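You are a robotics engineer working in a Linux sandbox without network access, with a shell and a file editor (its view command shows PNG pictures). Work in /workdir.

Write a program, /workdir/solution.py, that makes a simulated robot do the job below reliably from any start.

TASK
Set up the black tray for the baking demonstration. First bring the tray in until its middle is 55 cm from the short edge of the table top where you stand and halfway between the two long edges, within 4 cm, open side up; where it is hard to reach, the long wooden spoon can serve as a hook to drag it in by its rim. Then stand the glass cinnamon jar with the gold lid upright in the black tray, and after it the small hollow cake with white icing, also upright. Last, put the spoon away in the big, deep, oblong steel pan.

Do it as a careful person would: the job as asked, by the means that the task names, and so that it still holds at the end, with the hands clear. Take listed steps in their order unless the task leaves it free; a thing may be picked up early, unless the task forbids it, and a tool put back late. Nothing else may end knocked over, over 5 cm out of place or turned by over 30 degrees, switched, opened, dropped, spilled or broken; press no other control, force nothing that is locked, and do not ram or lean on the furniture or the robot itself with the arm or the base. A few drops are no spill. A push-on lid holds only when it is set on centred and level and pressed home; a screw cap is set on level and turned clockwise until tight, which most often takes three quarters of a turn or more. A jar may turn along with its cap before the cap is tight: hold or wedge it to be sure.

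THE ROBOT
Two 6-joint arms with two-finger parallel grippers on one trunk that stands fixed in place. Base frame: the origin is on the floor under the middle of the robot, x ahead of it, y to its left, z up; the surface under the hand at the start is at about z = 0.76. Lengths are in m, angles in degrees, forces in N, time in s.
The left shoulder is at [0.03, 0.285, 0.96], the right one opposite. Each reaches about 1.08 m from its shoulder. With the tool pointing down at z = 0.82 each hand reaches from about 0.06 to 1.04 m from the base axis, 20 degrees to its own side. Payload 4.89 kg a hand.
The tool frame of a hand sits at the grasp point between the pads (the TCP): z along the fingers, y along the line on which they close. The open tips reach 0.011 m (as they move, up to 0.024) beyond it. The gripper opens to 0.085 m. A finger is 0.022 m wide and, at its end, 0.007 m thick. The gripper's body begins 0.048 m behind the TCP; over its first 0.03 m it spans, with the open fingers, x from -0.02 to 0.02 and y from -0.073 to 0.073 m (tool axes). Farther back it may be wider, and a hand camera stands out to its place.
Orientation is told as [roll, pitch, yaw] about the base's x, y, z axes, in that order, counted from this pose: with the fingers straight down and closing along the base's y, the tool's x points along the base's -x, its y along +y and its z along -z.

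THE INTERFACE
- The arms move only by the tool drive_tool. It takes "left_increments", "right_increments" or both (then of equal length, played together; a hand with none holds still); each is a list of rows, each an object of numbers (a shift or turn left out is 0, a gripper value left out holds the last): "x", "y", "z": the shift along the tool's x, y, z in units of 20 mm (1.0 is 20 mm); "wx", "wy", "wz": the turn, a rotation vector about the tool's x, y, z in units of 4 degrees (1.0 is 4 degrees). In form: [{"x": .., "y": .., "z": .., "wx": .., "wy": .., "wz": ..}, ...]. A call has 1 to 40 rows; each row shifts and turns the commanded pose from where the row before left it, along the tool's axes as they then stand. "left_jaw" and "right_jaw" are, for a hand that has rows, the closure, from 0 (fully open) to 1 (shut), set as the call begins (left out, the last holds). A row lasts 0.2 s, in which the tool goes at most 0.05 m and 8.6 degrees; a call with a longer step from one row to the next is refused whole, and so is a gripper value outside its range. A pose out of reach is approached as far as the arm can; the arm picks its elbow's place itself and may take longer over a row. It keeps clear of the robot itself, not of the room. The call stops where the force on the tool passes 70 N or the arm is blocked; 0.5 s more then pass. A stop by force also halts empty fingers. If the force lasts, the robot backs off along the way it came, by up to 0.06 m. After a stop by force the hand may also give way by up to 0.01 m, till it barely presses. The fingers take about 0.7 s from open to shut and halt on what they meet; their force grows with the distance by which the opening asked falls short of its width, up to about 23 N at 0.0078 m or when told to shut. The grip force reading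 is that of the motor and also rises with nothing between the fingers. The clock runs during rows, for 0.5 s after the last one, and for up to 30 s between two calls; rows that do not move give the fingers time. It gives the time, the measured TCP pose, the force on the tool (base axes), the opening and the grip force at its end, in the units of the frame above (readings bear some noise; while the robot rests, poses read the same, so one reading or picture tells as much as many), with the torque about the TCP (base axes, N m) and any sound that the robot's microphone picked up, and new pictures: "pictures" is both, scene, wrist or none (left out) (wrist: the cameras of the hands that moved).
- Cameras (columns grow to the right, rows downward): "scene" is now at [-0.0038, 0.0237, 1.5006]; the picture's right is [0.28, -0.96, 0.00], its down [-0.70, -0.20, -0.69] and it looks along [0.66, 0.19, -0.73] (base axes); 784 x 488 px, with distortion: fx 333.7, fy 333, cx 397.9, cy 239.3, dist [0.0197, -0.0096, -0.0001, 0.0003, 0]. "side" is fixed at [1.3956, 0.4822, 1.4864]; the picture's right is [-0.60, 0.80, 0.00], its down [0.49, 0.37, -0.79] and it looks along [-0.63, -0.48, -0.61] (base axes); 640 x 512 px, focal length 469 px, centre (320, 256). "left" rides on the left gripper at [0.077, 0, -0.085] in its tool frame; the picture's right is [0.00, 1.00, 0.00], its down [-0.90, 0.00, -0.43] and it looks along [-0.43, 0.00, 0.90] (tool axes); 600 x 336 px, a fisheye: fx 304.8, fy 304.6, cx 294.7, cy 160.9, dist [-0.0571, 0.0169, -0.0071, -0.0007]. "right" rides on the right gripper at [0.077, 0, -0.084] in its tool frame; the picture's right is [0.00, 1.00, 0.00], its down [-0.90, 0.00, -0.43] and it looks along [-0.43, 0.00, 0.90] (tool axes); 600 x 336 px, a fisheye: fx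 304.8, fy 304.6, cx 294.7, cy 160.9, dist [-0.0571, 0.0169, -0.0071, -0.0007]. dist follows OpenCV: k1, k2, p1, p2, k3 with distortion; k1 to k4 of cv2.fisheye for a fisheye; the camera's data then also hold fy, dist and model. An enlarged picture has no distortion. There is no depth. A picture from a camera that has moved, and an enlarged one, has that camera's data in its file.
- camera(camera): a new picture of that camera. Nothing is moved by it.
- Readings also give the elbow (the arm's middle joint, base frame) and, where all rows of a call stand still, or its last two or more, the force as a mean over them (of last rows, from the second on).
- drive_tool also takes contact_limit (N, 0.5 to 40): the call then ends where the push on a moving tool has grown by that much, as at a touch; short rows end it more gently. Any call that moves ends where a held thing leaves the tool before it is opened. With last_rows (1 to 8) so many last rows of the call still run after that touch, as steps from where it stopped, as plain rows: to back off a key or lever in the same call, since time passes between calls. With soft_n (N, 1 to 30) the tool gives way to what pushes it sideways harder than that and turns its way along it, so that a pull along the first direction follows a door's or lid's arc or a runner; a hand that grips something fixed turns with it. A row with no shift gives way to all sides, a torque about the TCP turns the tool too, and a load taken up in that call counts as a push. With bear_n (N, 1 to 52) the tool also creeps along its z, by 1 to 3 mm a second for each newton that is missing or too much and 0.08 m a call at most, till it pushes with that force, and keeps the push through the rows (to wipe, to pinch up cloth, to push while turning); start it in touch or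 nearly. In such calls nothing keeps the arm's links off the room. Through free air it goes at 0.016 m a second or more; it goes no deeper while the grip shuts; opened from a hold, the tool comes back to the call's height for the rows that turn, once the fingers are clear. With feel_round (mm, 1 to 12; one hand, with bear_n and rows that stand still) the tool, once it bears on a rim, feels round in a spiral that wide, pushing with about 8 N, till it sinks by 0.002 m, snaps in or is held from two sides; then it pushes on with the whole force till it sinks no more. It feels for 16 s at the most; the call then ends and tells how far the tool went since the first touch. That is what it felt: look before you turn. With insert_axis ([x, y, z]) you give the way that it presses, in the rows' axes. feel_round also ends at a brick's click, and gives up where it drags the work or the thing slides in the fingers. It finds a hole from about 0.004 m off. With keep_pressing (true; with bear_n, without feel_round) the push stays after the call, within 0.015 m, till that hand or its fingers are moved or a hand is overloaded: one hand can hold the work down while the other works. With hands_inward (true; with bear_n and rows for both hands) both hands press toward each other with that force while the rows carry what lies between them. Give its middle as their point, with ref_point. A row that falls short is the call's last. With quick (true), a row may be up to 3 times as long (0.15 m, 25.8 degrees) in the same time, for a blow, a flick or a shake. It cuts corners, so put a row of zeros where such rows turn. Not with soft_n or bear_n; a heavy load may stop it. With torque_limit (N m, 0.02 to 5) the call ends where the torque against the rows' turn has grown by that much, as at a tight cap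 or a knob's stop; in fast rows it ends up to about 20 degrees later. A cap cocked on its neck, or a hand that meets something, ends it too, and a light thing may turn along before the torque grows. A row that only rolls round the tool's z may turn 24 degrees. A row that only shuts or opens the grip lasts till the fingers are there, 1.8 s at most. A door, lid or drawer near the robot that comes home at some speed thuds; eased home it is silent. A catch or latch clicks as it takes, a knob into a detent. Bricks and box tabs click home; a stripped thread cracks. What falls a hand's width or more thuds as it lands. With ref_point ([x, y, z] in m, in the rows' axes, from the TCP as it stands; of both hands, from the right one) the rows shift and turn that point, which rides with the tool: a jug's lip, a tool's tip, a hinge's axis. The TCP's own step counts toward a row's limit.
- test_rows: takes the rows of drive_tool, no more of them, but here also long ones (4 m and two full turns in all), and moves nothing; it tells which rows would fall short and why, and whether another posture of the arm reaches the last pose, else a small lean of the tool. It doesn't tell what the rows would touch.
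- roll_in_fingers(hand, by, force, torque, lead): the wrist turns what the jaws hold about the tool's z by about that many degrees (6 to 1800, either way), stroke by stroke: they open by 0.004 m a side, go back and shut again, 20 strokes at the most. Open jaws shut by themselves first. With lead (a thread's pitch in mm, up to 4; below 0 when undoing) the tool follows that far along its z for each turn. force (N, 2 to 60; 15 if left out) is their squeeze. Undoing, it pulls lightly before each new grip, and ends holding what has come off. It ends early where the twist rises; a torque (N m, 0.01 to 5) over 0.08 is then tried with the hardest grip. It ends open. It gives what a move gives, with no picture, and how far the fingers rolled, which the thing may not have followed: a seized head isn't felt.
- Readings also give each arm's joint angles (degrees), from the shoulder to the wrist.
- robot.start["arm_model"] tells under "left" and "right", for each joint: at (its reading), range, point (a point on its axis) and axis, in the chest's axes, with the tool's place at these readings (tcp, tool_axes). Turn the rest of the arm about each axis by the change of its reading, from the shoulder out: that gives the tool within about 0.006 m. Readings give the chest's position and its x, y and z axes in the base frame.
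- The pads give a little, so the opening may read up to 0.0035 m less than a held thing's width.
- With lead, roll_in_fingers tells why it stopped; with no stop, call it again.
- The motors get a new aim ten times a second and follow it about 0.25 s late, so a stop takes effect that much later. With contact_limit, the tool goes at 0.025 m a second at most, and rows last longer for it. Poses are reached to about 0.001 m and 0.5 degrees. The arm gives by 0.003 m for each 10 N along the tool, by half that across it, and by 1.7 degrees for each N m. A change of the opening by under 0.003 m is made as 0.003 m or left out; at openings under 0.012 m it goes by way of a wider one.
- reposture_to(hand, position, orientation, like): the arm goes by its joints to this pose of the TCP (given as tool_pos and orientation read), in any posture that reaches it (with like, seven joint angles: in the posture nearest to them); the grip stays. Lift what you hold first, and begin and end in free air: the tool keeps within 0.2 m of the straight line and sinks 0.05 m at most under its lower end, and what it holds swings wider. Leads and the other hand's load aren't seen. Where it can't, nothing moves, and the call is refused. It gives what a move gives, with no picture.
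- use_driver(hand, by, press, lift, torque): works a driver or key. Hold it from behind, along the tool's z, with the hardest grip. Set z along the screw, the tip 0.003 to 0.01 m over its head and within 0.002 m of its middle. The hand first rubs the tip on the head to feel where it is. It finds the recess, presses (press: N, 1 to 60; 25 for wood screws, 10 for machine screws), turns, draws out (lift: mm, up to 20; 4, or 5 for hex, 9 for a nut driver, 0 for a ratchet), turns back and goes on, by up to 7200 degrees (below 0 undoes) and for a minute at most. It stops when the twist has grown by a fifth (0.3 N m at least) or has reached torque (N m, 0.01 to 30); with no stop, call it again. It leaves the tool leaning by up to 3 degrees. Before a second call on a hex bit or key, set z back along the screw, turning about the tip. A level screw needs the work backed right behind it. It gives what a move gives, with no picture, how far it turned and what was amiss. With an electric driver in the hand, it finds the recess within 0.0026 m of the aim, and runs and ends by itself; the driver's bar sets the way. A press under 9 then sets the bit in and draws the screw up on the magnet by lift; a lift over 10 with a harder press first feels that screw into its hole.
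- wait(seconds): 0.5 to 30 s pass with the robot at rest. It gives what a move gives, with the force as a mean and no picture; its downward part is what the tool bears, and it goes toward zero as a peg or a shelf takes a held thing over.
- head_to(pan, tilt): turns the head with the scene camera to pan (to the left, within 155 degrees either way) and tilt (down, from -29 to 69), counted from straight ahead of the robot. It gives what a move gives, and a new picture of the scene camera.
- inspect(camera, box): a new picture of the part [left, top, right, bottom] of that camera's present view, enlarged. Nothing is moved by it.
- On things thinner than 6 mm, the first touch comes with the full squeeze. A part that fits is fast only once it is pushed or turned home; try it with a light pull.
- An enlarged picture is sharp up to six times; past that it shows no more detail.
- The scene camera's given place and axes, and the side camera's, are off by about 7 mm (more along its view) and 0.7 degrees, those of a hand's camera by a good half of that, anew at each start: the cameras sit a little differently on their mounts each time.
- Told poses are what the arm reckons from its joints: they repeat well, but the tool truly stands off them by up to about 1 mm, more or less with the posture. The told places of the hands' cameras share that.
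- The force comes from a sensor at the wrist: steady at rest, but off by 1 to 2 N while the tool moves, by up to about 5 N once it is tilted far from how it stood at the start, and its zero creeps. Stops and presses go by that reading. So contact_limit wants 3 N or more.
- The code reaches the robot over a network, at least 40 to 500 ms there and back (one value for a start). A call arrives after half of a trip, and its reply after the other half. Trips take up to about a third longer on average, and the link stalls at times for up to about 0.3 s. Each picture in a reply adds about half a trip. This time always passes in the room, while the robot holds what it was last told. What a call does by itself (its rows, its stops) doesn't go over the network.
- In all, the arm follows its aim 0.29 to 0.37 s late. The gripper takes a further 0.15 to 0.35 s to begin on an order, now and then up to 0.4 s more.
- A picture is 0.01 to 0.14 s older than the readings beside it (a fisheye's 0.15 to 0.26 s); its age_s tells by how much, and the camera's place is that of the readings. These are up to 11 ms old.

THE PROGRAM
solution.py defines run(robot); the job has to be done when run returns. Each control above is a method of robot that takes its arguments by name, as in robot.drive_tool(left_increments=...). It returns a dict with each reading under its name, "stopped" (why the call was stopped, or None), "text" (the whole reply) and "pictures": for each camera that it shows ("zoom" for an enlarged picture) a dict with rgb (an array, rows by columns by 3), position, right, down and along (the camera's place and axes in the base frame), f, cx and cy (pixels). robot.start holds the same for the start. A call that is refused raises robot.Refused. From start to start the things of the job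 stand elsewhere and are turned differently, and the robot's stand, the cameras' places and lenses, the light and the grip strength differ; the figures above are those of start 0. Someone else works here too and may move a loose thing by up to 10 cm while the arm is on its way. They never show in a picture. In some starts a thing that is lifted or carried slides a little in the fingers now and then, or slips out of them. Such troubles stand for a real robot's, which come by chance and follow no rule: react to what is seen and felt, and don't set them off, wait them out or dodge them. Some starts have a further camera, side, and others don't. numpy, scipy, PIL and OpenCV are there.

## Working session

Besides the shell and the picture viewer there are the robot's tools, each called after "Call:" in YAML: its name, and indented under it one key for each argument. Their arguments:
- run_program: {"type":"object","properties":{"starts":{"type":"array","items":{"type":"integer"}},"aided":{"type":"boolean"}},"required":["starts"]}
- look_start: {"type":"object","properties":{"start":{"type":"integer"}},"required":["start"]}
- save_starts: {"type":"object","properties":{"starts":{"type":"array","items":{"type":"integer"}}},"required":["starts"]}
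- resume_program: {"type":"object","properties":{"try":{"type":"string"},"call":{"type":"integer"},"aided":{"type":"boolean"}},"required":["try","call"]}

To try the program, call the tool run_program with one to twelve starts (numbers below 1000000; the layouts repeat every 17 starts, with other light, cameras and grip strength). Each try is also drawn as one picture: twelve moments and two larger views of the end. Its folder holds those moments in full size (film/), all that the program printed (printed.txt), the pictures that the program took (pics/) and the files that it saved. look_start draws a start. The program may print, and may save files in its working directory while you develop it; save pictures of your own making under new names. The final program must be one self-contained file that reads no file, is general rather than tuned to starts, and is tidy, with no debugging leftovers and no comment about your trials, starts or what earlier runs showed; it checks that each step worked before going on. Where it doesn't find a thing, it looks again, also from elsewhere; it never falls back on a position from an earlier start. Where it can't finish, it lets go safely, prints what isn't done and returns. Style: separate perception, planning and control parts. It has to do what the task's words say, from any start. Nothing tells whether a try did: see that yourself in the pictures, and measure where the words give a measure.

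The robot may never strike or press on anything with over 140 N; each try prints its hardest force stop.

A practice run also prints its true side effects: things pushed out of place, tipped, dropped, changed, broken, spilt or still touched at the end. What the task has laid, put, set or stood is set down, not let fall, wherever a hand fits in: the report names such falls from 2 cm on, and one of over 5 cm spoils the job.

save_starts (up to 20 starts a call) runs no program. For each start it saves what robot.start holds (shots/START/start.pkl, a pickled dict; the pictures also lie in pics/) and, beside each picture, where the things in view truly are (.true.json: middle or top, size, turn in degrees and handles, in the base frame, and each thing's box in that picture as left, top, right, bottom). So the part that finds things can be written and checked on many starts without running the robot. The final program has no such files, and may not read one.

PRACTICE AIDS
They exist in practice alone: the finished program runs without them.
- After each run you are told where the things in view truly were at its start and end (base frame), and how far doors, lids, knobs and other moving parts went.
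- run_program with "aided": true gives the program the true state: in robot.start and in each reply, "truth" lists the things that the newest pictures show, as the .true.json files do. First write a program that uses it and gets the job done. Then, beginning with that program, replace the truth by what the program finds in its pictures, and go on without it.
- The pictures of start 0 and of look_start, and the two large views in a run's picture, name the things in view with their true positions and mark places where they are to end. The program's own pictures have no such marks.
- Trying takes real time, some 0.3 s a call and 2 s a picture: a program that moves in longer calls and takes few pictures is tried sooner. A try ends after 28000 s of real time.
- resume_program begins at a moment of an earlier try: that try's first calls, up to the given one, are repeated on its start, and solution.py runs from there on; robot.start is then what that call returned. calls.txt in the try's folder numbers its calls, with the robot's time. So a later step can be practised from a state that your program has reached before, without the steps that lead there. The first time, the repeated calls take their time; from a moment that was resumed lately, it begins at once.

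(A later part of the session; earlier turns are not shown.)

```bash
cd /workdir; cat > util.py <<'E'
import json,glob,pickle,numpy as np
def load(s):
    d=pickle.load(open(f'/workdir/shots/{s}/start.pkl','rb'))
    things={}
    for f in glob.glob(f'/workdir/shots/{s}/pics/*.true.json'):
        for t in json.load(open(f))['things']:
            things[t['name']]=t
    return d,things
E
python3 -c "
from util import *
for s in range(17):
    d,T=load(s)
    tb=T['skirted table top']
    yaw=np.radians(tb['yaw']+180); u=np.array([np.cos(yaw),np.sin(yaw)]); v=np.array([-u[1],u[0]])
    o=np.array(tb['top'][:2])-u*0.87
    def tf(n):
        if n not in T: return '-'
        c=np.array(T[n]['centre'][:2])-o
        return '(%.3f %.3f y%d)'%(c@u,c@v,((T[n]['yaw']-np.degrees(yaw))+90)%180-90)
    print(s,'side' in d['pictures'],'o',o.round(3),'yaw',round(np.degrees(yaw))%360,tb['size'],tb['top'][2],'tray',tf('black tray'),'jar',tf('sealed cinnamon jar'),'cake',tf('mini iced cake'),'spoon',tf('wooden spoon'),'pan',tf('deep steel pan'),'tub',tf('lidded tub'), set(T)-{'black tray','sealed cinnamon jar','mini iced cake','wooden spoon','deep steel pan','lidded tub','lidded tub lid','skirted table top','steel tray'})
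    print('      base: tray',T['black tray']['centre'][:2],'jar',T['sealed cinnamon jar']['centre'][:2],'cake',T['mini iced cake']['centre'][:2])
"
python3 -c "
from util import *
import cv2
ims=[]
for s in range(17):
    d,T=load(s)
    ims.append(d['pictures']['scene']['rgb'][:,:,::-1].copy())
    cv2.putText(ims[-1],str(s),(10,30),0,1,(0,0,255),2)
ims.append(np.zeros_like(ims[0]))
for k in range(3):
    g=np.vstack([np.hstack(ims[6*k+2*r:6*k+2*r+2]) for r in range(3)])
    cv2.imwrite(f'/tmp/m{k}.png',g)
"
```

```text
0 True o [0.275 0.   ] yaw 0 [1.74, 0.6] 0.76 tray (0.741 -0.014 y24) jar (0.430 -0.294 y-38) cake (0.655 -0.294 y28) spoon (0.303 0.150 y-90) pan (0.125 -0.130 y-90) tub (0.210 0.250 y5) set()
      base: tray [1.016, -0.014] jar [0.705, -0.294] cake [0.93, -0.294]
1 True o [0.275 0.1  ] yaw 0 [1.74, 0.6] 0.76 tray (0.754 0.028 y-4) jar (0.383 -0.240 y-50) cake (0.790 -0.277 y37) spoon (0.303 0.150 y-90) pan (0.125 -0.130 y-90) tub (0.210 0.250 y5) set()
      base: tray [1.029, 0.128] jar [0.658, -0.14] cake [1.065, -0.177]
2 True o [0.275 0.   ] yaw 0 [1.74, 0.6] 0.76 tray (0.675 0.090 y-1) jar (0.427 -0.248 y1) cake (0.695 -0.230 y0) spoon (0.303 0.150 y-90) pan (0.125 -0.130 y-90) tub (0.210 0.250 y5) set()
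      base: tray [0.95, 0.09] jar [0.702, -0.248] cake [0.97, -0.23]
3 True o [0.275 0.1  ] yaw 0 [1.74, 0.6] 0.76 tray (0.683 -0.006 y-21) jar (0.378 -0.252 y45) cake (0.834 -0.281 y-69) spoon (0.303 0.150 y-90) pan (0.125 -0.130 y-90) tub (0.210 0.250 y5) set()
      base: tray [0.958, 0.094] jar [0.653, -0.152] cake [1.109, -0.181]
4 True o [0.325 0.1  ] yaw 0 [1.74, 0.6] 0.76 tray (0.656 0.042 y-2) jar (0.445 -0.217 y20) cake (0.546 -0.296 y-30) spoon (0.303 0.150 y-90) pan (0.125 -0.130 y-90) tub (0.210 0.250 y5) set()
      base: tray [0.981, 0.142] jar [0.77, -0.117] cake [0.871, -0.196]
5 True o [0.477 0.088] yaw 315 [1.74, 0.6] 0.76 tray (0.698 0.036 y19) jar (0.368 -0.276 y-71) cake (0.906 -0.274 y-46) spoon (0.303 0.150 y-90) pan (0.125 -0.129 y-90) tub - set()
      base: tray [0.996, -0.38] jar [0.542, -0.367] cake [0.924, -0.746]
6 True o [0.275 0.1  ] yaw 0 [1.74, 0.6] 0.76 tray (0.606 0.102 y-10) jar (0.312 -0.243 y-45) cake (0.539 -0.294 y89) spoon (0.303 0.150 y-90) pan (0.125 -0.130 y-90) tub (0.210 0.250 y5) set()
      base: tray [0.881, 0.202] jar [0.587, -0.143] cake [0.814, -0.194]
7 True o [0.275 0.2  ] yaw 0 [1.74, 0.6] 0.76 tray (0.811 0.018 y44) jar (0.370 -0.286 y43) cake (0.748 -0.279 y-40) spoon (0.303 0.150 y-90) pan (0.125 -0.130 y-90) tub (0.210 0.250 y5) set()
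      base: tray [1.086, 0.218] jar [0.645, -0.086] cake [1.023, -0.079]
8 True o [ 0.275 -0.1  ] yaw 0 [1.74, 0.6] 0.76 tray (0.738 0.070 y71) jar (0.385 -0.244 y85) cake (0.740 -0.273 y-29) spoon (0.303 0.150 y-90) pan (0.125 -0.130 y-90) tub (0.210 0.250 y5) set()
      base: tray [1.013, -0.03] jar [0.66, -0.344] cake [1.015, -0.373]
9 True o [0.275 0.1  ] yaw 0 [1.74, 0.6] 0.76 tray (0.602 -0.022 y-20) jar (0.430 -0.292 y-32) cake (0.737 -0.246 y69) spoon (0.303 0.150 y-90) pan (0.125 -0.130 y-90) tub (0.210 0.250 y5) set()
      base: tray [0.877, 0.078] jar [0.705, -0.192] cake [1.012, -0.146]
10 True o [0.275 0.   ] yaw 0 [1.74, 0.6] 0.76 tray (0.721 0.020 y11) jar (0.525 -0.237 y-17) cake (0.793 -0.288 y-59) spoon (0.303 0.150 y-90) pan (0.125 -0.130 y-90) tub (0.210 0.250 y5) set()
      base: tray [0.996, 0.02] jar [0.8, -0.237] cake [1.068, -0.288]
11 True o [0.275 0.1  ] yaw 0 [1.74, 0.6] 0.76 tray (0.730 0.049 y5) jar (0.314 -0.291 y-65) cake (0.623 -0.304 y79) spoon (0.303 0.150 y-90) pan (0.125 -0.130 y-90) tub (0.210 0.250 y5) set()
      base: tray [1.005, 0.149] jar [0.589, -0.191] cake [0.898, -0.204]
12 True o [ 0.325 -0.05 ] yaw 0 [1.74, 0.6] 0.76 tray (0.639 -0.008 y-84) jar (0.368 -0.250 y-17) cake (0.774 -0.301 y-20) spoon (0.303 0.150 y-90) pan (0.125 -0.130 y-90) tub (0.210 0.250 y5) set()
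      base: tray [0.964, -0.058] jar [0.693, -0.3] cake [1.099, -0.351]
13 True o [0.275 0.1  ] yaw 0 [1.74, 0.6] 0.76 tray (0.596 0.078 y-86) jar (0.349 -0.226 y-11) cake (0.557 -0.293 y-25) spoon (0.303 0.150 y-90) pan (0.125 -0.130 y-90) tub (0.210 0.250 y5) set()
      base: tray [0.871, 0.178] jar [0.624, -0.126] cake [0.832, -0.193]
14 True o [0.548 0.159] yaw 315 [1.74, 0.6] 0.76 tray (0.643 0.049 y-42) jar (0.325 -0.285 y-2) cake (0.869 -0.194 y-25) spoon (0.303 0.150 y-90) pan (0.125 -0.130 y-90) tub (0.210 0.250 y5) set()
      base: tray [1.037, -0.261] jar [0.576, -0.272] cake [1.025, -0.593]
15 True o [0.275 0.05 ] yaw 0 [1.74, 0.6] 0.76 tray (0.590 0.069 y2) jar (0.395 -0.273 y-28) cake (0.674 -0.295 y65) spoon (0.303 0.150 y-90) pan (0.125 -0.130 y-90) tub (0.210 0.250 y5) set()
      base: tray [0.865, 0.119] jar [0.67, -0.223] cake [0.949, -0.245]
16 True o [0.275 0.   ] yaw 0 [1.74, 0.6] 0.76 tray (0.714 0.090 y-87) jar (0.321 -0.275 y29) cake (0.651 -0.228 y-36) spoon (0.303 0.150 y-90) pan (0.125 -0.130 y-90) tub (0.210 0.250 y5) set()
      base: tray [0.989, 0.09] jar [0.596, -0.275] cake [0.926, -0.228]
```

View /tmp/m0.png

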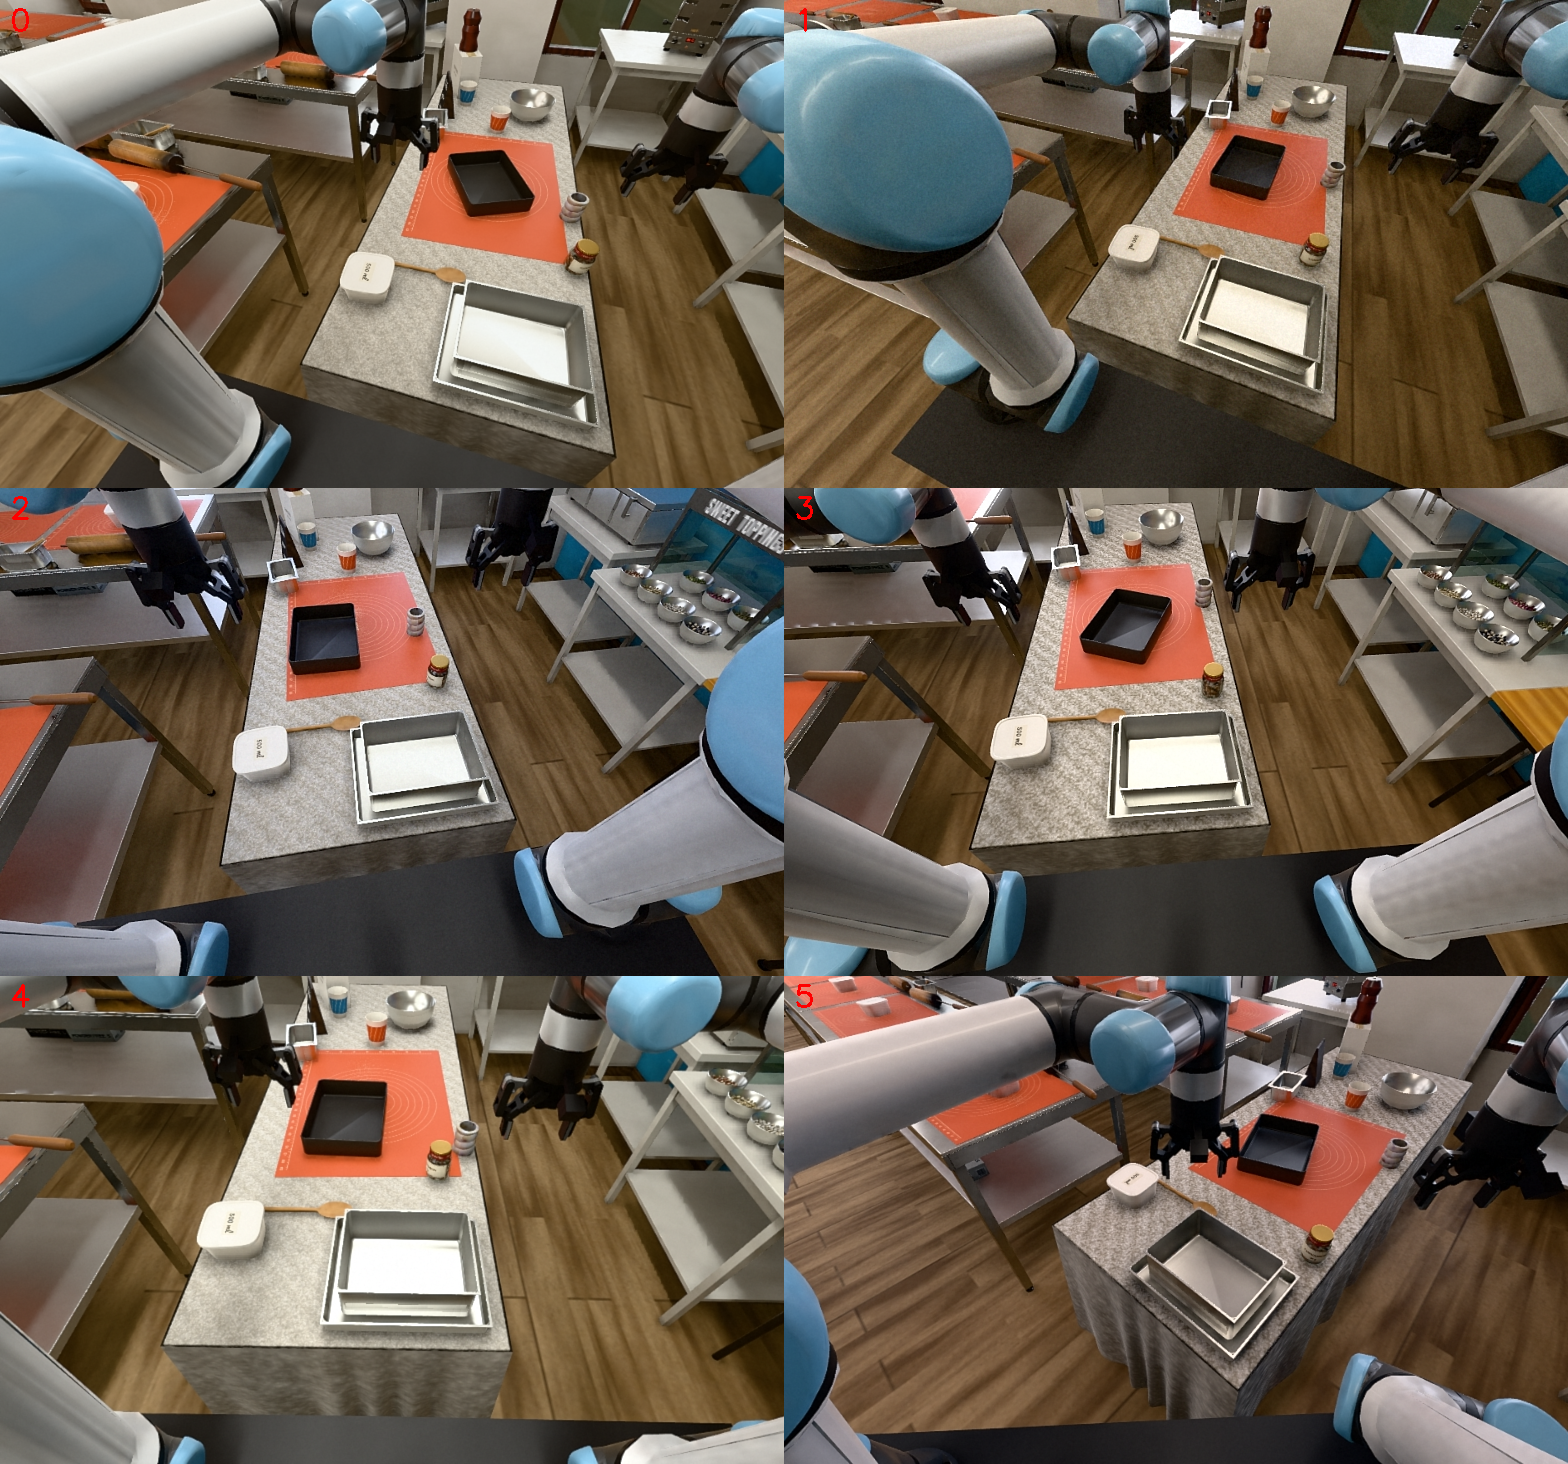

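View /tmp/m1.png

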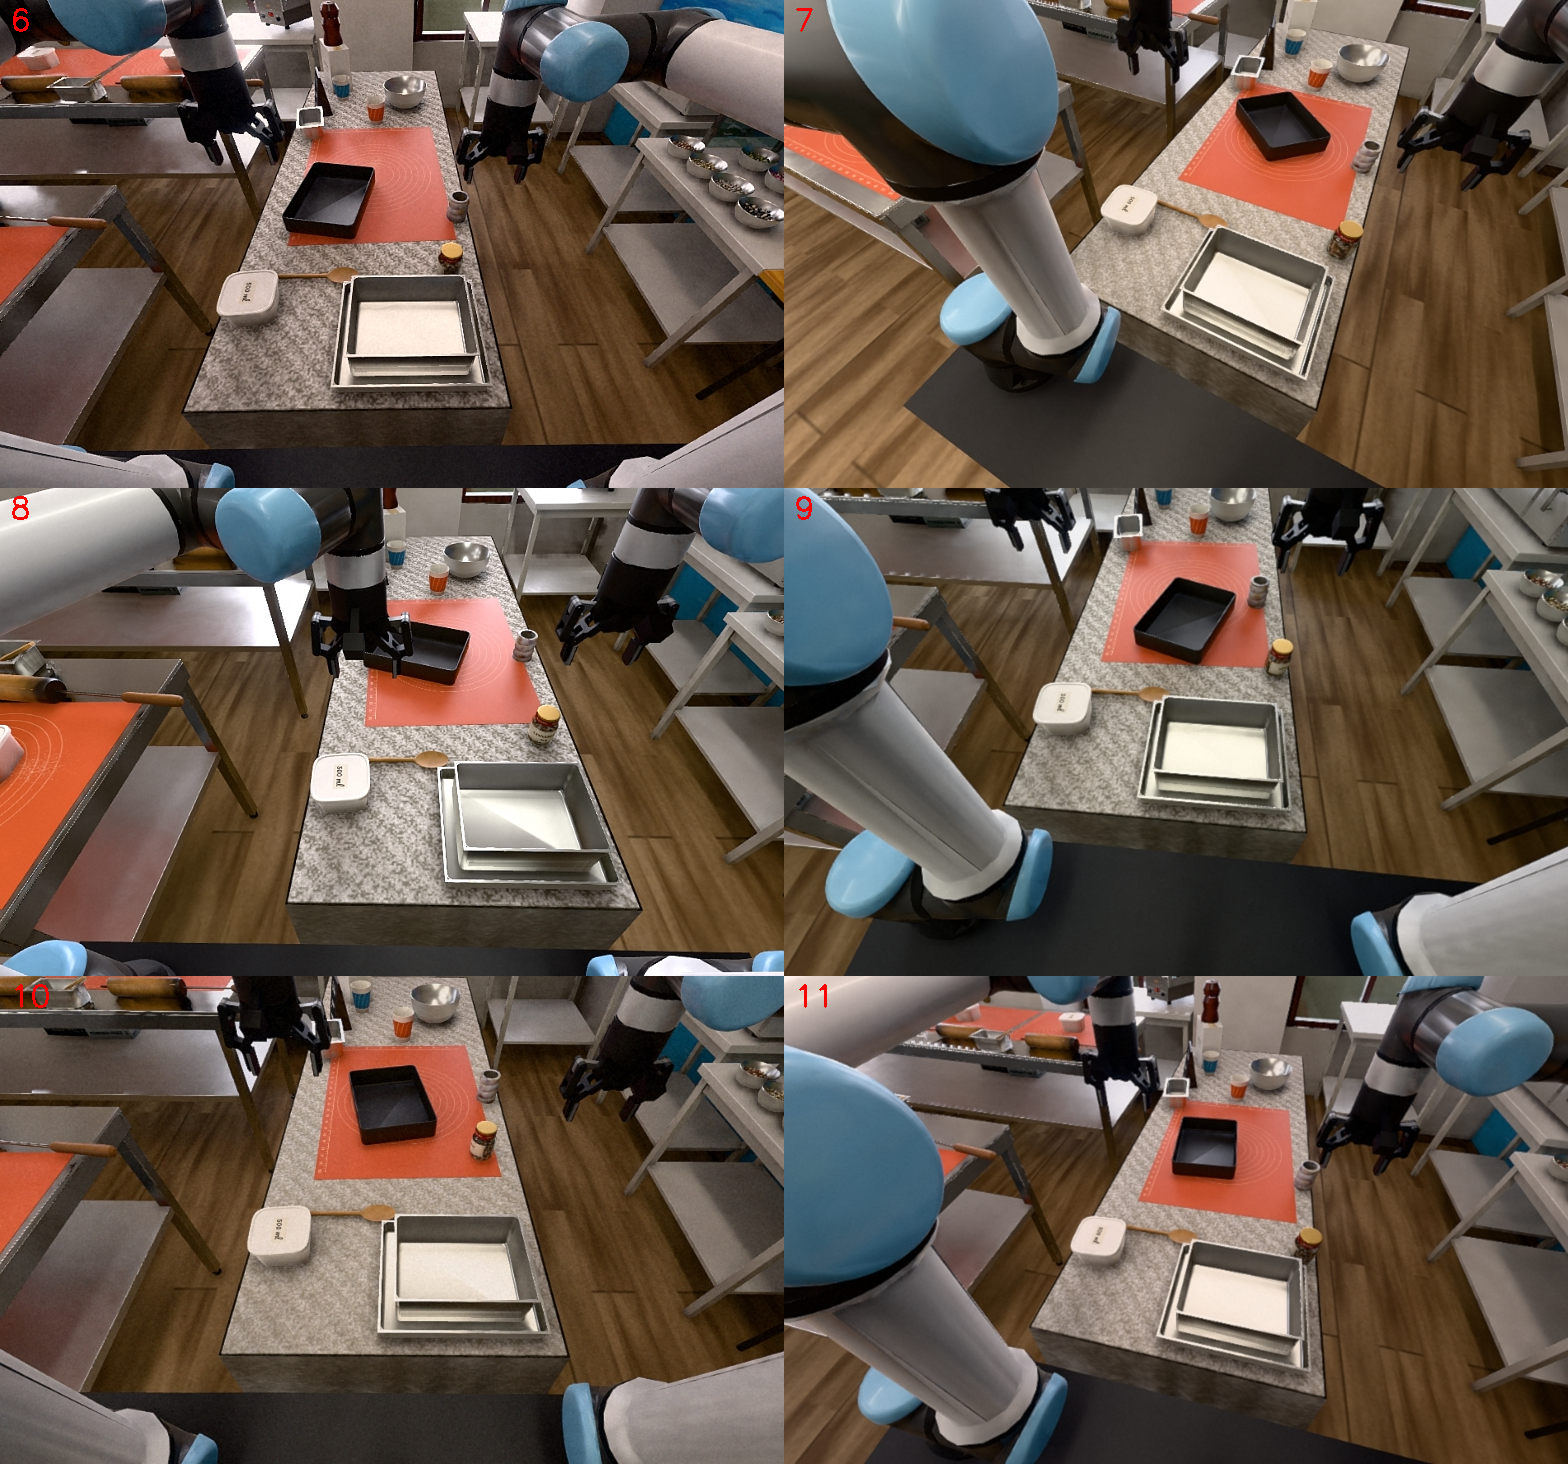

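View /tmp/m2.png

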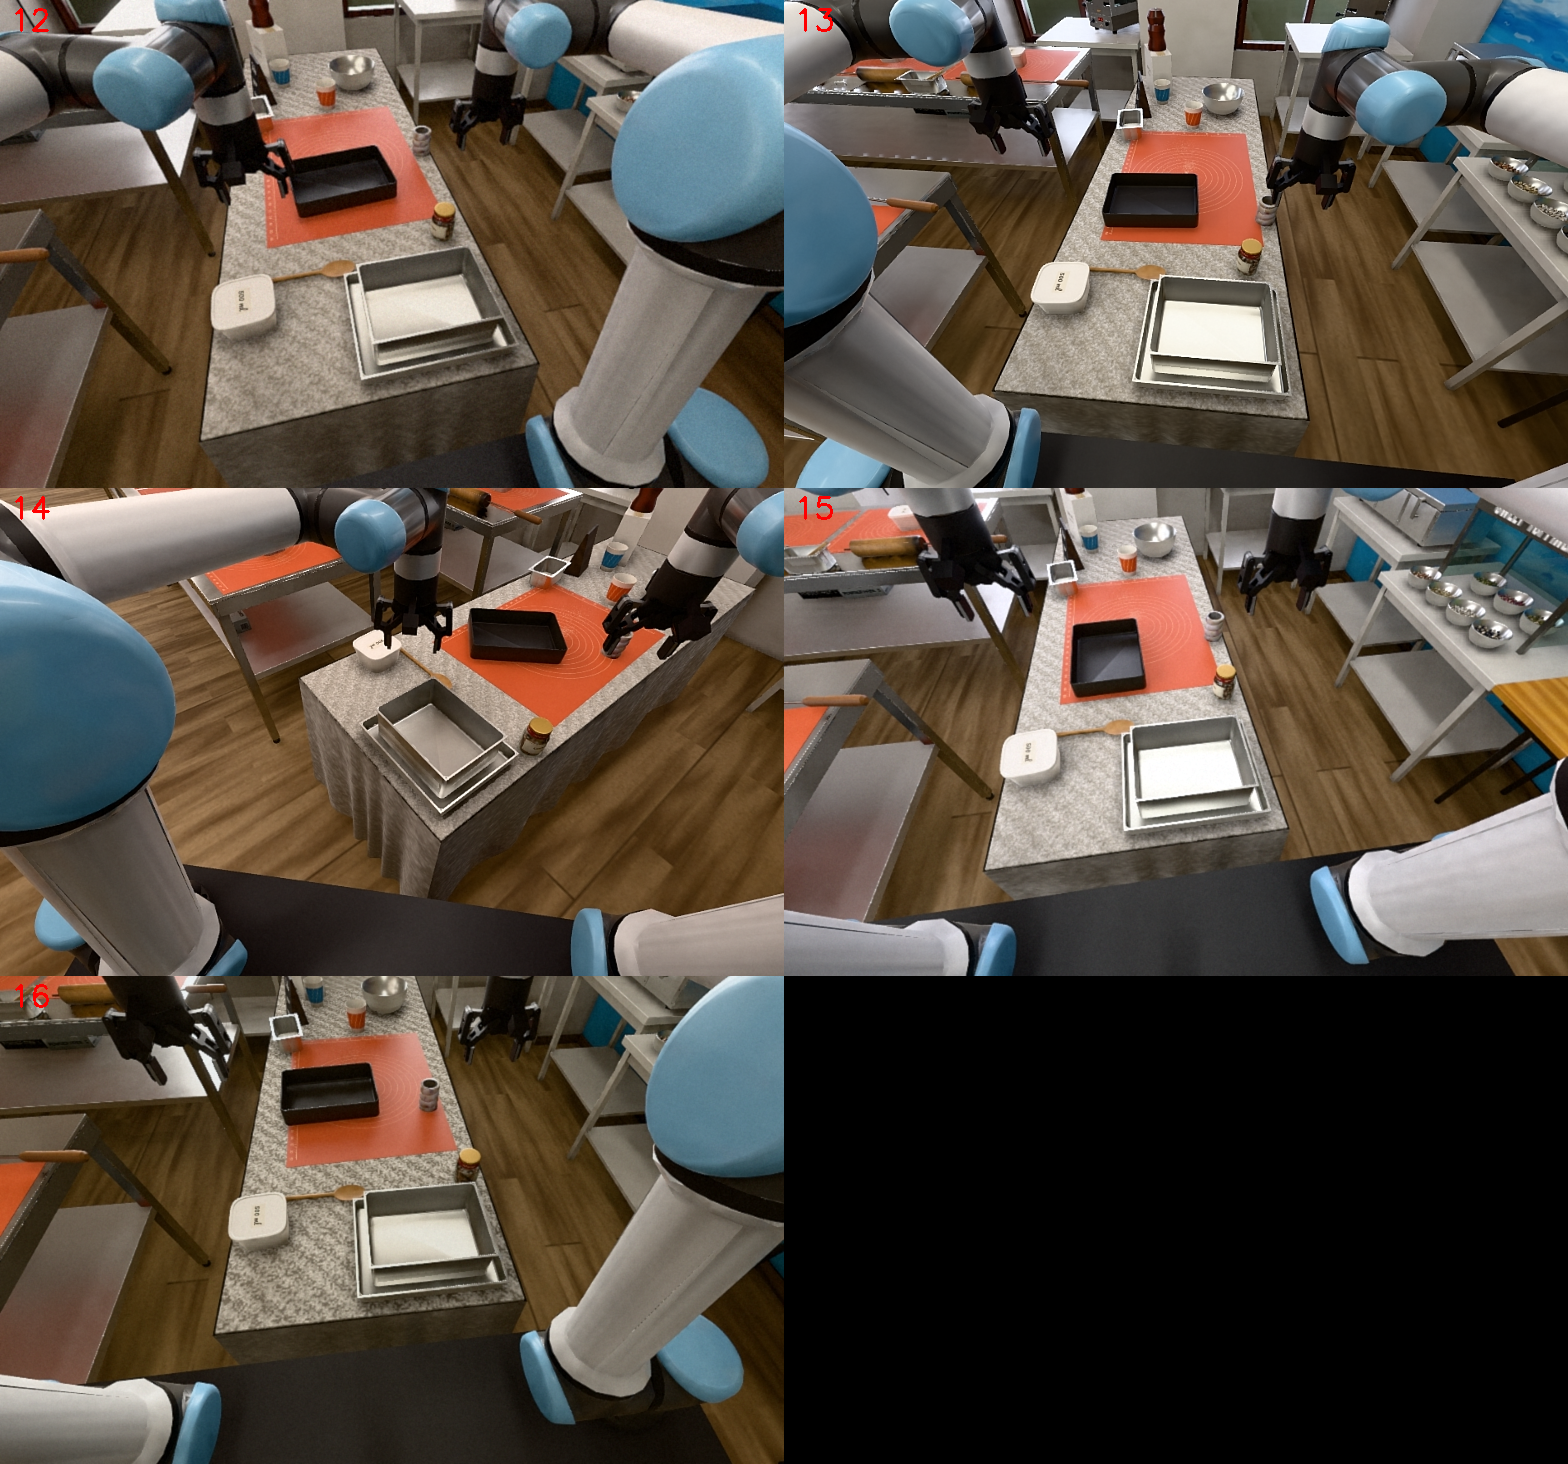

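```bash
cd /workdir; python3 -c "
from util import *
np.set_printoptions(suppress=True,precision=4)
for s in range(17):
    d,T=load(s)
    P=d['pictures']
    print(s,P['scene']['rgb'].shape,P['scene']['f'],P['scene']['position'],P['scene'].get('model'),'|',P['left']['rgb'].shape,P['left']['f'],P['left'].get('model'),P['left']['position']-d['left_tool_pos'],P['left']['along'],P['right']['position']-d['right_tool_pos'],'|',P['side']['position'],P['side']['f'])
"
cat > geo.py <<'E'
import numpy as np, cv2
def cam_R(p): return np.array([p['right'],p['down'],p['along']],float)
def project(p,X):
    X=np.asarray(X,float); c=(X-np.asarray(p['position']))@cam_R(p).T
    x,y=c[...,0]/c[...,2],c[...,1]/c[...,2]
    m=p.get('model'); k=p.get('dist')
    if m=='fisheye':
        r=np.hypot(x,y)+1e-12; t=np.arctan(r); s=t*(1+k[0]*t**2+k[1]*t**4+k[2]*t**6+k[3]*t**8)/r; x,y=x*s,y*s
    elif m=='radial':
        r2=x*x+y*y; s=1+k[0]*r2+k[1]*r2**2+k[4]*r2**3
        x,y=x*s+2*k[2]*x*y+k[3]*(r2+2*x*x),y*s+k[2]*(r2+2*y*y)+2*k[3]*x*y
    return np.stack([p['f']*x+p['cx'],p.get('fy',p['f'])*y+p['cy']],-1)
def ortho(p,z,x0,x1,y0,y1,res=0.002):
    xs=np.arange(x1,x0,-res); ys=np.arange(y1,y0,-res)
    G=np.stack([*np.meshgrid(xs,ys,indexing='ij'),np.full((len(xs),len(ys)),z)],-1)
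    uv=project(p,G).astype(np.float32)
    return cv2.remap(p['rgb'],uv[...,0],uv[...,1],cv2.INTER_CUBIC)
E
python3 -c "
from util import *; from geo import *
out=[]
for s,c in [(2,'scene'),(10,'scene'),(2,'side')]:
    d,T=load(s)
    im=ortho(d['pictures'][c],0.76,0.15,2.15,-0.45,0.45)[:,:,::-1].copy()
    for (xa,xb,h,col) in [(0.247,2.043,0.33,(0,255,0))]:
        for x in (xa,xb):
            for y in (-h,h):
                cv2.drawMarker(im,(int((0.45-y)/0.002),int((2.15-x)/0.002)),col,0,20,1)
    out.append(im)
cv2.imwrite('/tmp/a.png',np.hstack(out))
"
```

```text
0 (488, 784, 3) 333.7 [-0.0038  0.0237  1.5006] radial | (336, 600, 3) 304.8 fisheye [-0.0772 -0.0003  0.0851] [ 0.4294 -0.0004 -0.9031] [-0.0774 -0.0002  0.0844] | [1.3956 0.4822 1.4864] 468.9
1 (488, 784, 3) 304.1 [-0.0074  0.0293  1.4981] radial | (336, 600, 3) 304.8 fisheye [-0.077   0.0008  0.0854] [ 0.4297  0.0004 -0.9029] [-0.0765  0.0008  0.0845] | [ 1.0314 -0.9941  1.7262] 703.4
2 (488, 784, 3) 324.4 [-0.0069 -0.0131  1.4931] radial | (336, 600, 3) 304.8 fisheye [-0.0766  0.0009  0.0849] [ 0.4306 -0.0016 -0.9026] [-0.0764  0.0005  0.0848] | [1.1274 0.5247 1.6426] 461.6
3 (488, 784, 3) 329.9 [-0.0077 -0.0066  1.491 ] radial | (336, 600, 3) 304.8 fisheye [-0.0763 -0.0001  0.0845] [ 0.4299 -0.0011 -0.9029] [-0.0767 -0.0006  0.0845] | [0.8893 0.6251 1.8004] 569.8
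4 (488, 784, 3) 389.7 [-0.0038  0.001   1.4958] radial | (336, 600, 3) 304.8 fisheye [-0.0767  0.0005  0.085 ] [ 0.4299 -0.001  -0.9029] [-0.0767  0.0006  0.0845] | [ 0.8628 -0.459   1.757 ] 511.2
5 (488, 784, 3) 346.7 [-0.0002 -0.0022  1.5012] radial | (336, 600, 3) 304.8 fisheye [-0.0771 -0.0006  0.0849] [ 0.4297  0.0012 -0.903 ] [-0.0771  0.      0.0845] | [1.2491 0.3377 1.6075] 499.5
6 (488, 784, 3) 349.4 [ 0.0003 -0.001   1.502 ] radial | (336, 600, 3) 304.8 fisheye [-0.076   0.      0.0851] [ 0.431   0.0006 -0.9023] [-0.0764 -0.0005  0.0846] | [ 1.0862 -0.2183  1.7741] 567.1
7 (488, 784, 3) 339.7 [-0.0151  0.0378  1.4934] radial | (336, 600, 3) 304.8 fisheye [-0.0765  0.0001  0.0849] [ 0.4307  0.0037 -0.9025] [-0.0763 -0.0001  0.0847] | [1.2096 0.8267 1.6645] 476.0
8 (488, 784, 3) 370.9 [-0.0006  0.0021  1.5006] radial | (336, 600, 3) 304.8 fisheye [-0.0769  0.0005  0.0849] [ 0.43   -0.0001 -0.9028] [-0.0764  0.001   0.0845] | [ 0.9965 -0.6545  1.7847] 523.8
9 (488, 784, 3) 338.8 [-0.0096  0.0075  1.4889] radial | (336, 600, 3) 304.8 fisheye [-0.0772  0.0006  0.085 ] [ 0.4306 -0.0011 -0.9026] [-0.0768  0.0007  0.085 ] | [1.3094 0.9381 2.2617] 703.4
10 (488, 784, 3) 381.3 [-0.0059  0.0007  1.493 ] radial | (336, 600, 3) 304.8 fisheye [-0.0769  0.0007  0.085 ] [ 0.4295  0.0023 -0.9031] [-0.0764  0.0008  0.0847] | [1.3921 0.3075 1.5795] 427.3
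11 (488, 784, 3) 322.9 [-0.0033  0.0187  1.4995] radial | (336, 600, 3) 304.8 fisheye [-0.0763  0.0006  0.0852] [ 0.4331 -0.0012 -0.9014] [-0.0761  0.0002  0.0845] | [1.2154 0.597  1.6413] 449.4
12 (488, 784, 3) 385.6 [-0.0015 -0.0199  1.5028] radial | (336, 600, 3) 304.8 fisheye [-0.0767 -0.0006  0.0848] [ 0.4309 -0.0003 -0.9024] [-0.0773 -0.0001  0.0845] | [1.3474 0.0958 1.6783] 446.6
13 (488, 784, 3) 333.5 [0.0003 0.008  1.5026] radial | (336, 600, 3) 304.8 fisheye [-0.0778  0.0005  0.0849] [ 0.4311 -0.0013 -0.9023] [-0.0771  0.0005  0.0845] | [1.0881 0.6344 1.5697] 462.3
14 (488, 784, 3) 340.5 [-0.0049  0.0105  1.4952] radial | (336, 600, 3) 304.8 fisheye [-0.0774  0.0001  0.0853] [ 0.43    0.0006 -0.9028] [-0.077   0.0005  0.0847] | [1.5467 0.6155 1.8393] 703.4
15 (488, 784, 3) 330.6 [-0.0067 -0.0097  1.4928] radial | (336, 600, 3) 304.8 fisheye [-0.0763  0.0004  0.0847] [ 0.4285 -0.0014 -0.9035] [-0.0766  0.0004  0.0845] | [0.7808 0.8057 1.4914] 585.4
16 (488, 784, 3) 346.4 [-0.0091 -0.0078  1.4894] radial | (336, 600, 3) 304.8 fisheye [-0.0762  0.0004  0.0851] [ 0.4299 -0.0011 -0.9028] [-0.0757 -0.0002  0.0846] | [1.3708 0.2933 1.5918] 421.9
```

View /tmp/a.png

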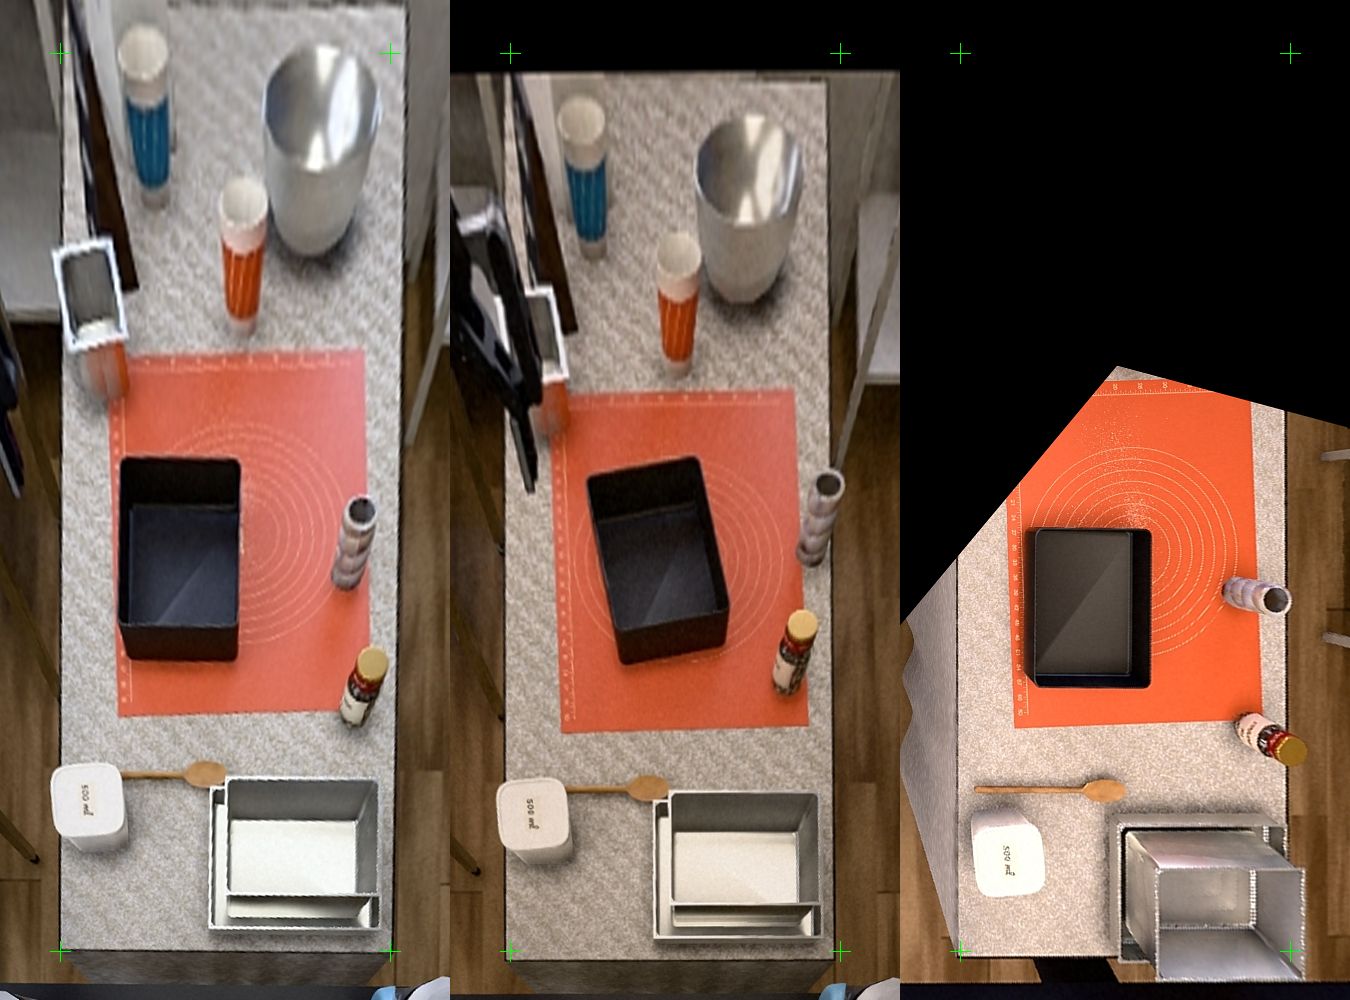

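```bash
cd /workdir; mkdir -p dev; cat > dev/xlib.py <<'E'
import numpy as np, cv2, pickle
from scipy.spatial.transform import Rotation as Rot
np.set_printoptions(suppress=True,precision=4,linewidth=200)
R0=np.diag([-1.,1,-1])
def ori(rpy): return Rot.from_euler('xyz',rpy,degrees=True).as_matrix()@R0
def tool(yaw,pitch=0,flip=0):
    return Rot.from_euler('z',yaw,degrees=True).as_matrix()@Rot.from_euler('y',-pitch,degrees=True).as_matrix()@Rot.from_euler('z',flip,degrees=True).as_matrix()@R0
class X:
    def __init__(s,robot):
        s.r=robot; s.last=robot.start; s.log=[]; s.truth={}
        s.note(robot.start,'start')
    def note(s,rep,tag):
        for t in (rep.get('truth') or []):
            if isinstance(t,dict): s.truth[t['name']]=t
        if 'left_tool_pos' in rep or 'right_tool_pos' in rep: s.last={**s.last,**rep}
        s.log.append((tag,rep)); return rep
    def pose(s,h): return np.array(s.last[h+'_tool_pos']),ori(s.last[h+'_orientation'])
    def rows(s,h,p,R=None,step=0.04,turn=7):
        p0,Ra=s.pose(h); R=Ra if R is None else R; p=np.array(p,float)
        w=Rot.from_matrix(Ra.T@R).as_rotvec()
        n=int(max(1,np.ceil(np.linalg.norm(p-p0)/step),np.ceil(np.degrees(np.linalg.norm(w))/turn)))
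        out=[]; Rc=Ra
        for i in range(n):
            d=Rc.T@(p-p0)/n/0.02; ww=np.degrees(w)/n/4
            out.append(dict(zip(('x','y','z','wx','wy','wz'),map(float,[*d,*ww])))); Rc=Rc@Rot.from_rotvec(w/n).as_matrix()
        return out
    def go(s,h,p,R=None,step=0.04,turn=7,tag='',jaw=None,**k):
        rows=s.rows(h,p,R,step,turn)
        if jaw is not None: k[h+'_jaw']=jaw
        for i in range(0,len(rows),40):
            kk=dict(k)
            if i+40<len(rows): kk.pop('pictures',None)
            rep=s.note(s.r.drive_tool(**{h+'_increments':rows[i:i+40]},**kk),tag)
            if rep['stopped']: break
        s.show(h,tag,rep,p); return rep
    def show(s,h,tag,rep,p=None):
        print(tag,'t',rep['t'],'pos',rep[h+'_tool_pos'],'err',None if p is None else (np.array(rep[h+'_tool_pos'])-p),'ori',rep[h+'_orientation'],'F',rep[h+'_force'],'T',rep[h+'_ft_torque'],'w',rep[h+'_gripper_width'],'g',rep[h+'_grasp_force'],'stop',rep['stopped'])
    def jaw(s,h,c,n=1,tag='jaw',**k):
        rep=s.note(s.r.drive_tool(**{h+'_increments':[{}]*n,h+'_jaw':float(c)},**k),tag); s.show(h,tag+' %.3f'%c,rep); return rep
    def save(s,name='log.pkl'): pickle.dump(s.log,open(name,'wb'))
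E
cat > dev/e1.py <<'E'
def run(robot):
    x=X(robot); print(type(robot.start.get('truth')), str(robot.start.get('truth'))[:300]); T=x.truth
    cake=np.array(T['mini iced cake']['centre']); jar=np.array(T['sealed cinnamon jar']['centre']); pan=np.array(T['deep steel pan']['centre']); sp=np.array(T['wooden spoon']['centre'])
    rep=x.go('left',[sp[0]-0.04,sp[1],1.0],tool(0),tag='spoon',pictures='wrist'); print(rep['text'])
    x.go('left',[0.45,0.45,1.15],tool(0),tag='park')
    x.go('right',[pan[0]-0.04,pan[1],1.05],tool(0),tag='pan',pictures='wrist')
    x.go('right',[jar[0]-0.03,jar[1],0.95],tool(0),tag='jar',pictures='wrist')
    x.go('right',[cake[0]-0.03,cake[1],0.93],tool(0),tag='cake',pictures='both')
    rep=x.note(robot.inspect(camera='right',box=[220,80,380,240]),'zoom'); print(rep['text'], {k:v for k,v in rep['pictures']['zoom'].items() if k!='rgb'},rep['pictures']['zoom']['rgb'].shape)
    for c in [0.1,0.2,0.25,0.3,0.35,0.4,0.5,0.6,0.8,1.0,0.3,0.0]:
        x.jaw('right',c)
    cake=np.array(T['mini iced cake']['centre'])
    x.go('right',[cake[0],cake[1],0.90],tool(0),tag='cake')
    x.go('right',[cake[0],cake[1],0.815],tool(0),step=0.02,tag='cake down',pictures='wrist')
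    for c in [0.2,0.24,0.28,0.32,0.36,0.40,0.44]:
        rep=x.jaw('right',c)
    print(rep['text'])
    x.go('right',[cake[0],cake[1],0.83],tool(0),step=0.02,tag='cake up',pictures='wrist')
    x.go('right',[cake[0],cake[1],0.815],tool(0),step=0.02,tag='cake down')
    x.jaw('right',0)
    x.go('right',[cake[0],cake[1],0.95],tool(0),step=0.02,tag='up',pictures='wrist')
    x.save()
E
cat dev/xlib.py dev/e1.py > solution.py
```

```text
(no output)
```

Call:
run_program:
  starts: [0]
  aided: true

```text
start 0: the program ran to its end; ended at 48 s after 31 calls; force stops 0; side effects: none; picture: runs/002_start0/film.png
truly, at the start (base frame, m): black tray middle [1.016, -0.014, 0.791], turned -156.0 degrees; skirted table top top [1.145, 0.0, 0.76], turned 180.0 degrees; sealed cinnamon jar middle [0.705, -0.294, 0.808], turned -38.0 degrees; mini iced cake middle [0.93, -0.294, 0.802], turned -152.0 degrees; wooden spoon middle [0.578, 0.15, 0.768], turned -90.0 degrees; deep steel pan middle [0.4, -0.13, 0.814], turned -90.0 degrees; lidded tub lid middle [0.485, 0.25, 0.824], turned -175.0 degrees; lidded tub middle [0.485, 0.25, 0.793], turned -175.0 degrees; steel tray middle [0.4, -0.13, 0.78], turned -90.0 degrees
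truly, at the end (base frame, m): black tray middle [1.016, -0.014, 0.791], turned -156.0 degrees; skirted table top top [1.145, 0.0, 0.76], turned 180.0 degrees; sealed cinnamon jar middle [0.705, -0.294, 0.808], turned -38.0 degrees; mini iced cake middle [0.929, -0.293, 0.803], turned -148.0 degrees; wooden spoon middle [0.578, 0.15, 0.768], turned -90.0 degrees; deep steel pan middle [0.4, -0.13, 0.814], turned -90.0 degrees; baking mat middle [1.05, -0.02, 0.761], its own corners [[1.386, 0.241, 0.761], [0.697, 0.217, 0.761], [0.715, -0.282, 0.761], [1.403, -0.258, 0.761]], 100% lying open; lidded tub lid middle [0.485, 0.25, 0.824], turned -175.0 degrees; lidded tub middle [0.485, 0.25, 0.793], turned -175.0 degrees
.01, -0.07, 0.01] w 0.0683 g 0.1 stop None
jaw 0.240 t 34.0 pos [0.9306, -0.294, 0.8147] err None ori [0.0, 0.0, 0.4] F [-0.5, -0.1, 0.2] T [0.03, -0.08, 0.01] w 0.0651 g 0.1 stop None
jaw 0.280 t 35.6 pos [0.9306, -0.2941, 0.8147] err None ori [0.0, 0.0, 0.4] F [-0.6, 0.1, 0.2] T [-0.01, -0.08, 0.01] w 0.0612 g 0.0 stop None
jaw 0.320 t 37.5 pos [0.9306, -0.294, 0.815] err None ori [0.0, 0.0, 0.4] F [-0.2, 0.0, 0.2] T [0.0, -0.03, 0.01] w 0.0596 g 0.0 stop stopped in row 1 (right hand): the held thing left the tool; the commanded pose is now the measured one
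jaw 0.360 t 38.8 pos [0.9307, -0.2942, 0.8158] err None ori [0.0, -0.1, 0.4] F [-0.1, -0.4, 1.9] T [0.02, -0.02, -0.01] w 0.0552 g 1.1 stop None
jaw 0.400 t 40.2 pos [0.9307, -0.2942, 0.8154] err None ori [-0.1, -0.1, 0.4] F [-0.2, -0.4, 1.9] T [0.01, -0.01, -0.01] w 0.052 g 4.0 stop None
jaw 0.440 t 41.3 pos [0.9306, -0.2939, 0.8155] err None ori [-0.1, -0.1, 0.4] F [-0.2, 1.1, 0.7] T [0.01, 0.0, 0.0] w 0.0497 g 5.3 stop None
t: 41.3
left_tool_pos: [0.4494, 0.4501, 1.1493]
left_orientation: [0.0, 0.0, 0.0]
left_force: [-0.1, 0.1, -0.2]
left_mean force: [0.15, 0.26, 0.04]
left_ft_torque: [-0.03, -0.03, -0.01]
left_gripper_width: 0.0851
left_grasp_force: 0.1
left_joint angles: [-24.5, -17.0, 0.0, 103.4, 86.3, 90.0, -24.5]
left_elbow: [-0.0499, 0.3621, 1.3658]
right_tool_pos: [0.9306, -0.2939, 0.8155]
right_orientation: [-0.1, -0.1, 0.4]
right_force: [-0.2, 1.1, 0.7]
right_mean force: [-0.13, 0.2, 1.12]
right_ft_torque: [0.01, 0.0, 0.0]
right_gripper_width: 0.0497
right_grasp_force: 5.3
right_joint angles: [-0.5, 65.1, 0.0, 36.8, 102.0, 90.1, -0.9]
right_elbow: [0.4459, -0.416, 1.1391]
right joints allow a turn about the tool's z of: [170.0, -170.0]
chest position: [-0.0001, 0.0001, 0.96]
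chest axes: [[1.0, 0.0, 0.0], [0.0, 1.0, 0.0], [0.0, 0.0, 1.0]]
head pan, tilt: [16.1, 46.7]
cake up t 42.3 pos [0.9298, -0.2944, 0.8298] err [-0.0002 -0.0004 -0.0002] ori [-0.1, -0.1, -0.1] F [-0.3, -0.1, -0.5] T [0.02, -0.04, -0.02] w 0.0492 g 4.7 stop None
cake down t 43.3 pos [0.9299, -0.2944, 0.8166] err [-0.0001 -0.0004  0.0016] ori [0.0, -0.1, -0.1] F [-0.3, -1.7, 4.6] T [0.03, -0.02, 0.01] w 0.0492 g 5.0 stop None
jaw 0.000 t 45.4 pos [0.9297, -0.2943, 0.8166] err None ori [0.0, 0.0, -0.1] F [-0.3, -0.5, 0.1] T [0.07, -0.03, 0.01] w 0.0851 g 0.0 stop None
up t 47.6 pos [0.9299, -0.2938, 0.9481] err [-0.0001  0.0002 -0.0019] ori [0.2, 0.1, 0.3] F [-0.7, 0.1, 0.0] T [-0.01, -0.08, -0.01] w 0.0851 g 0.0 stop None
```

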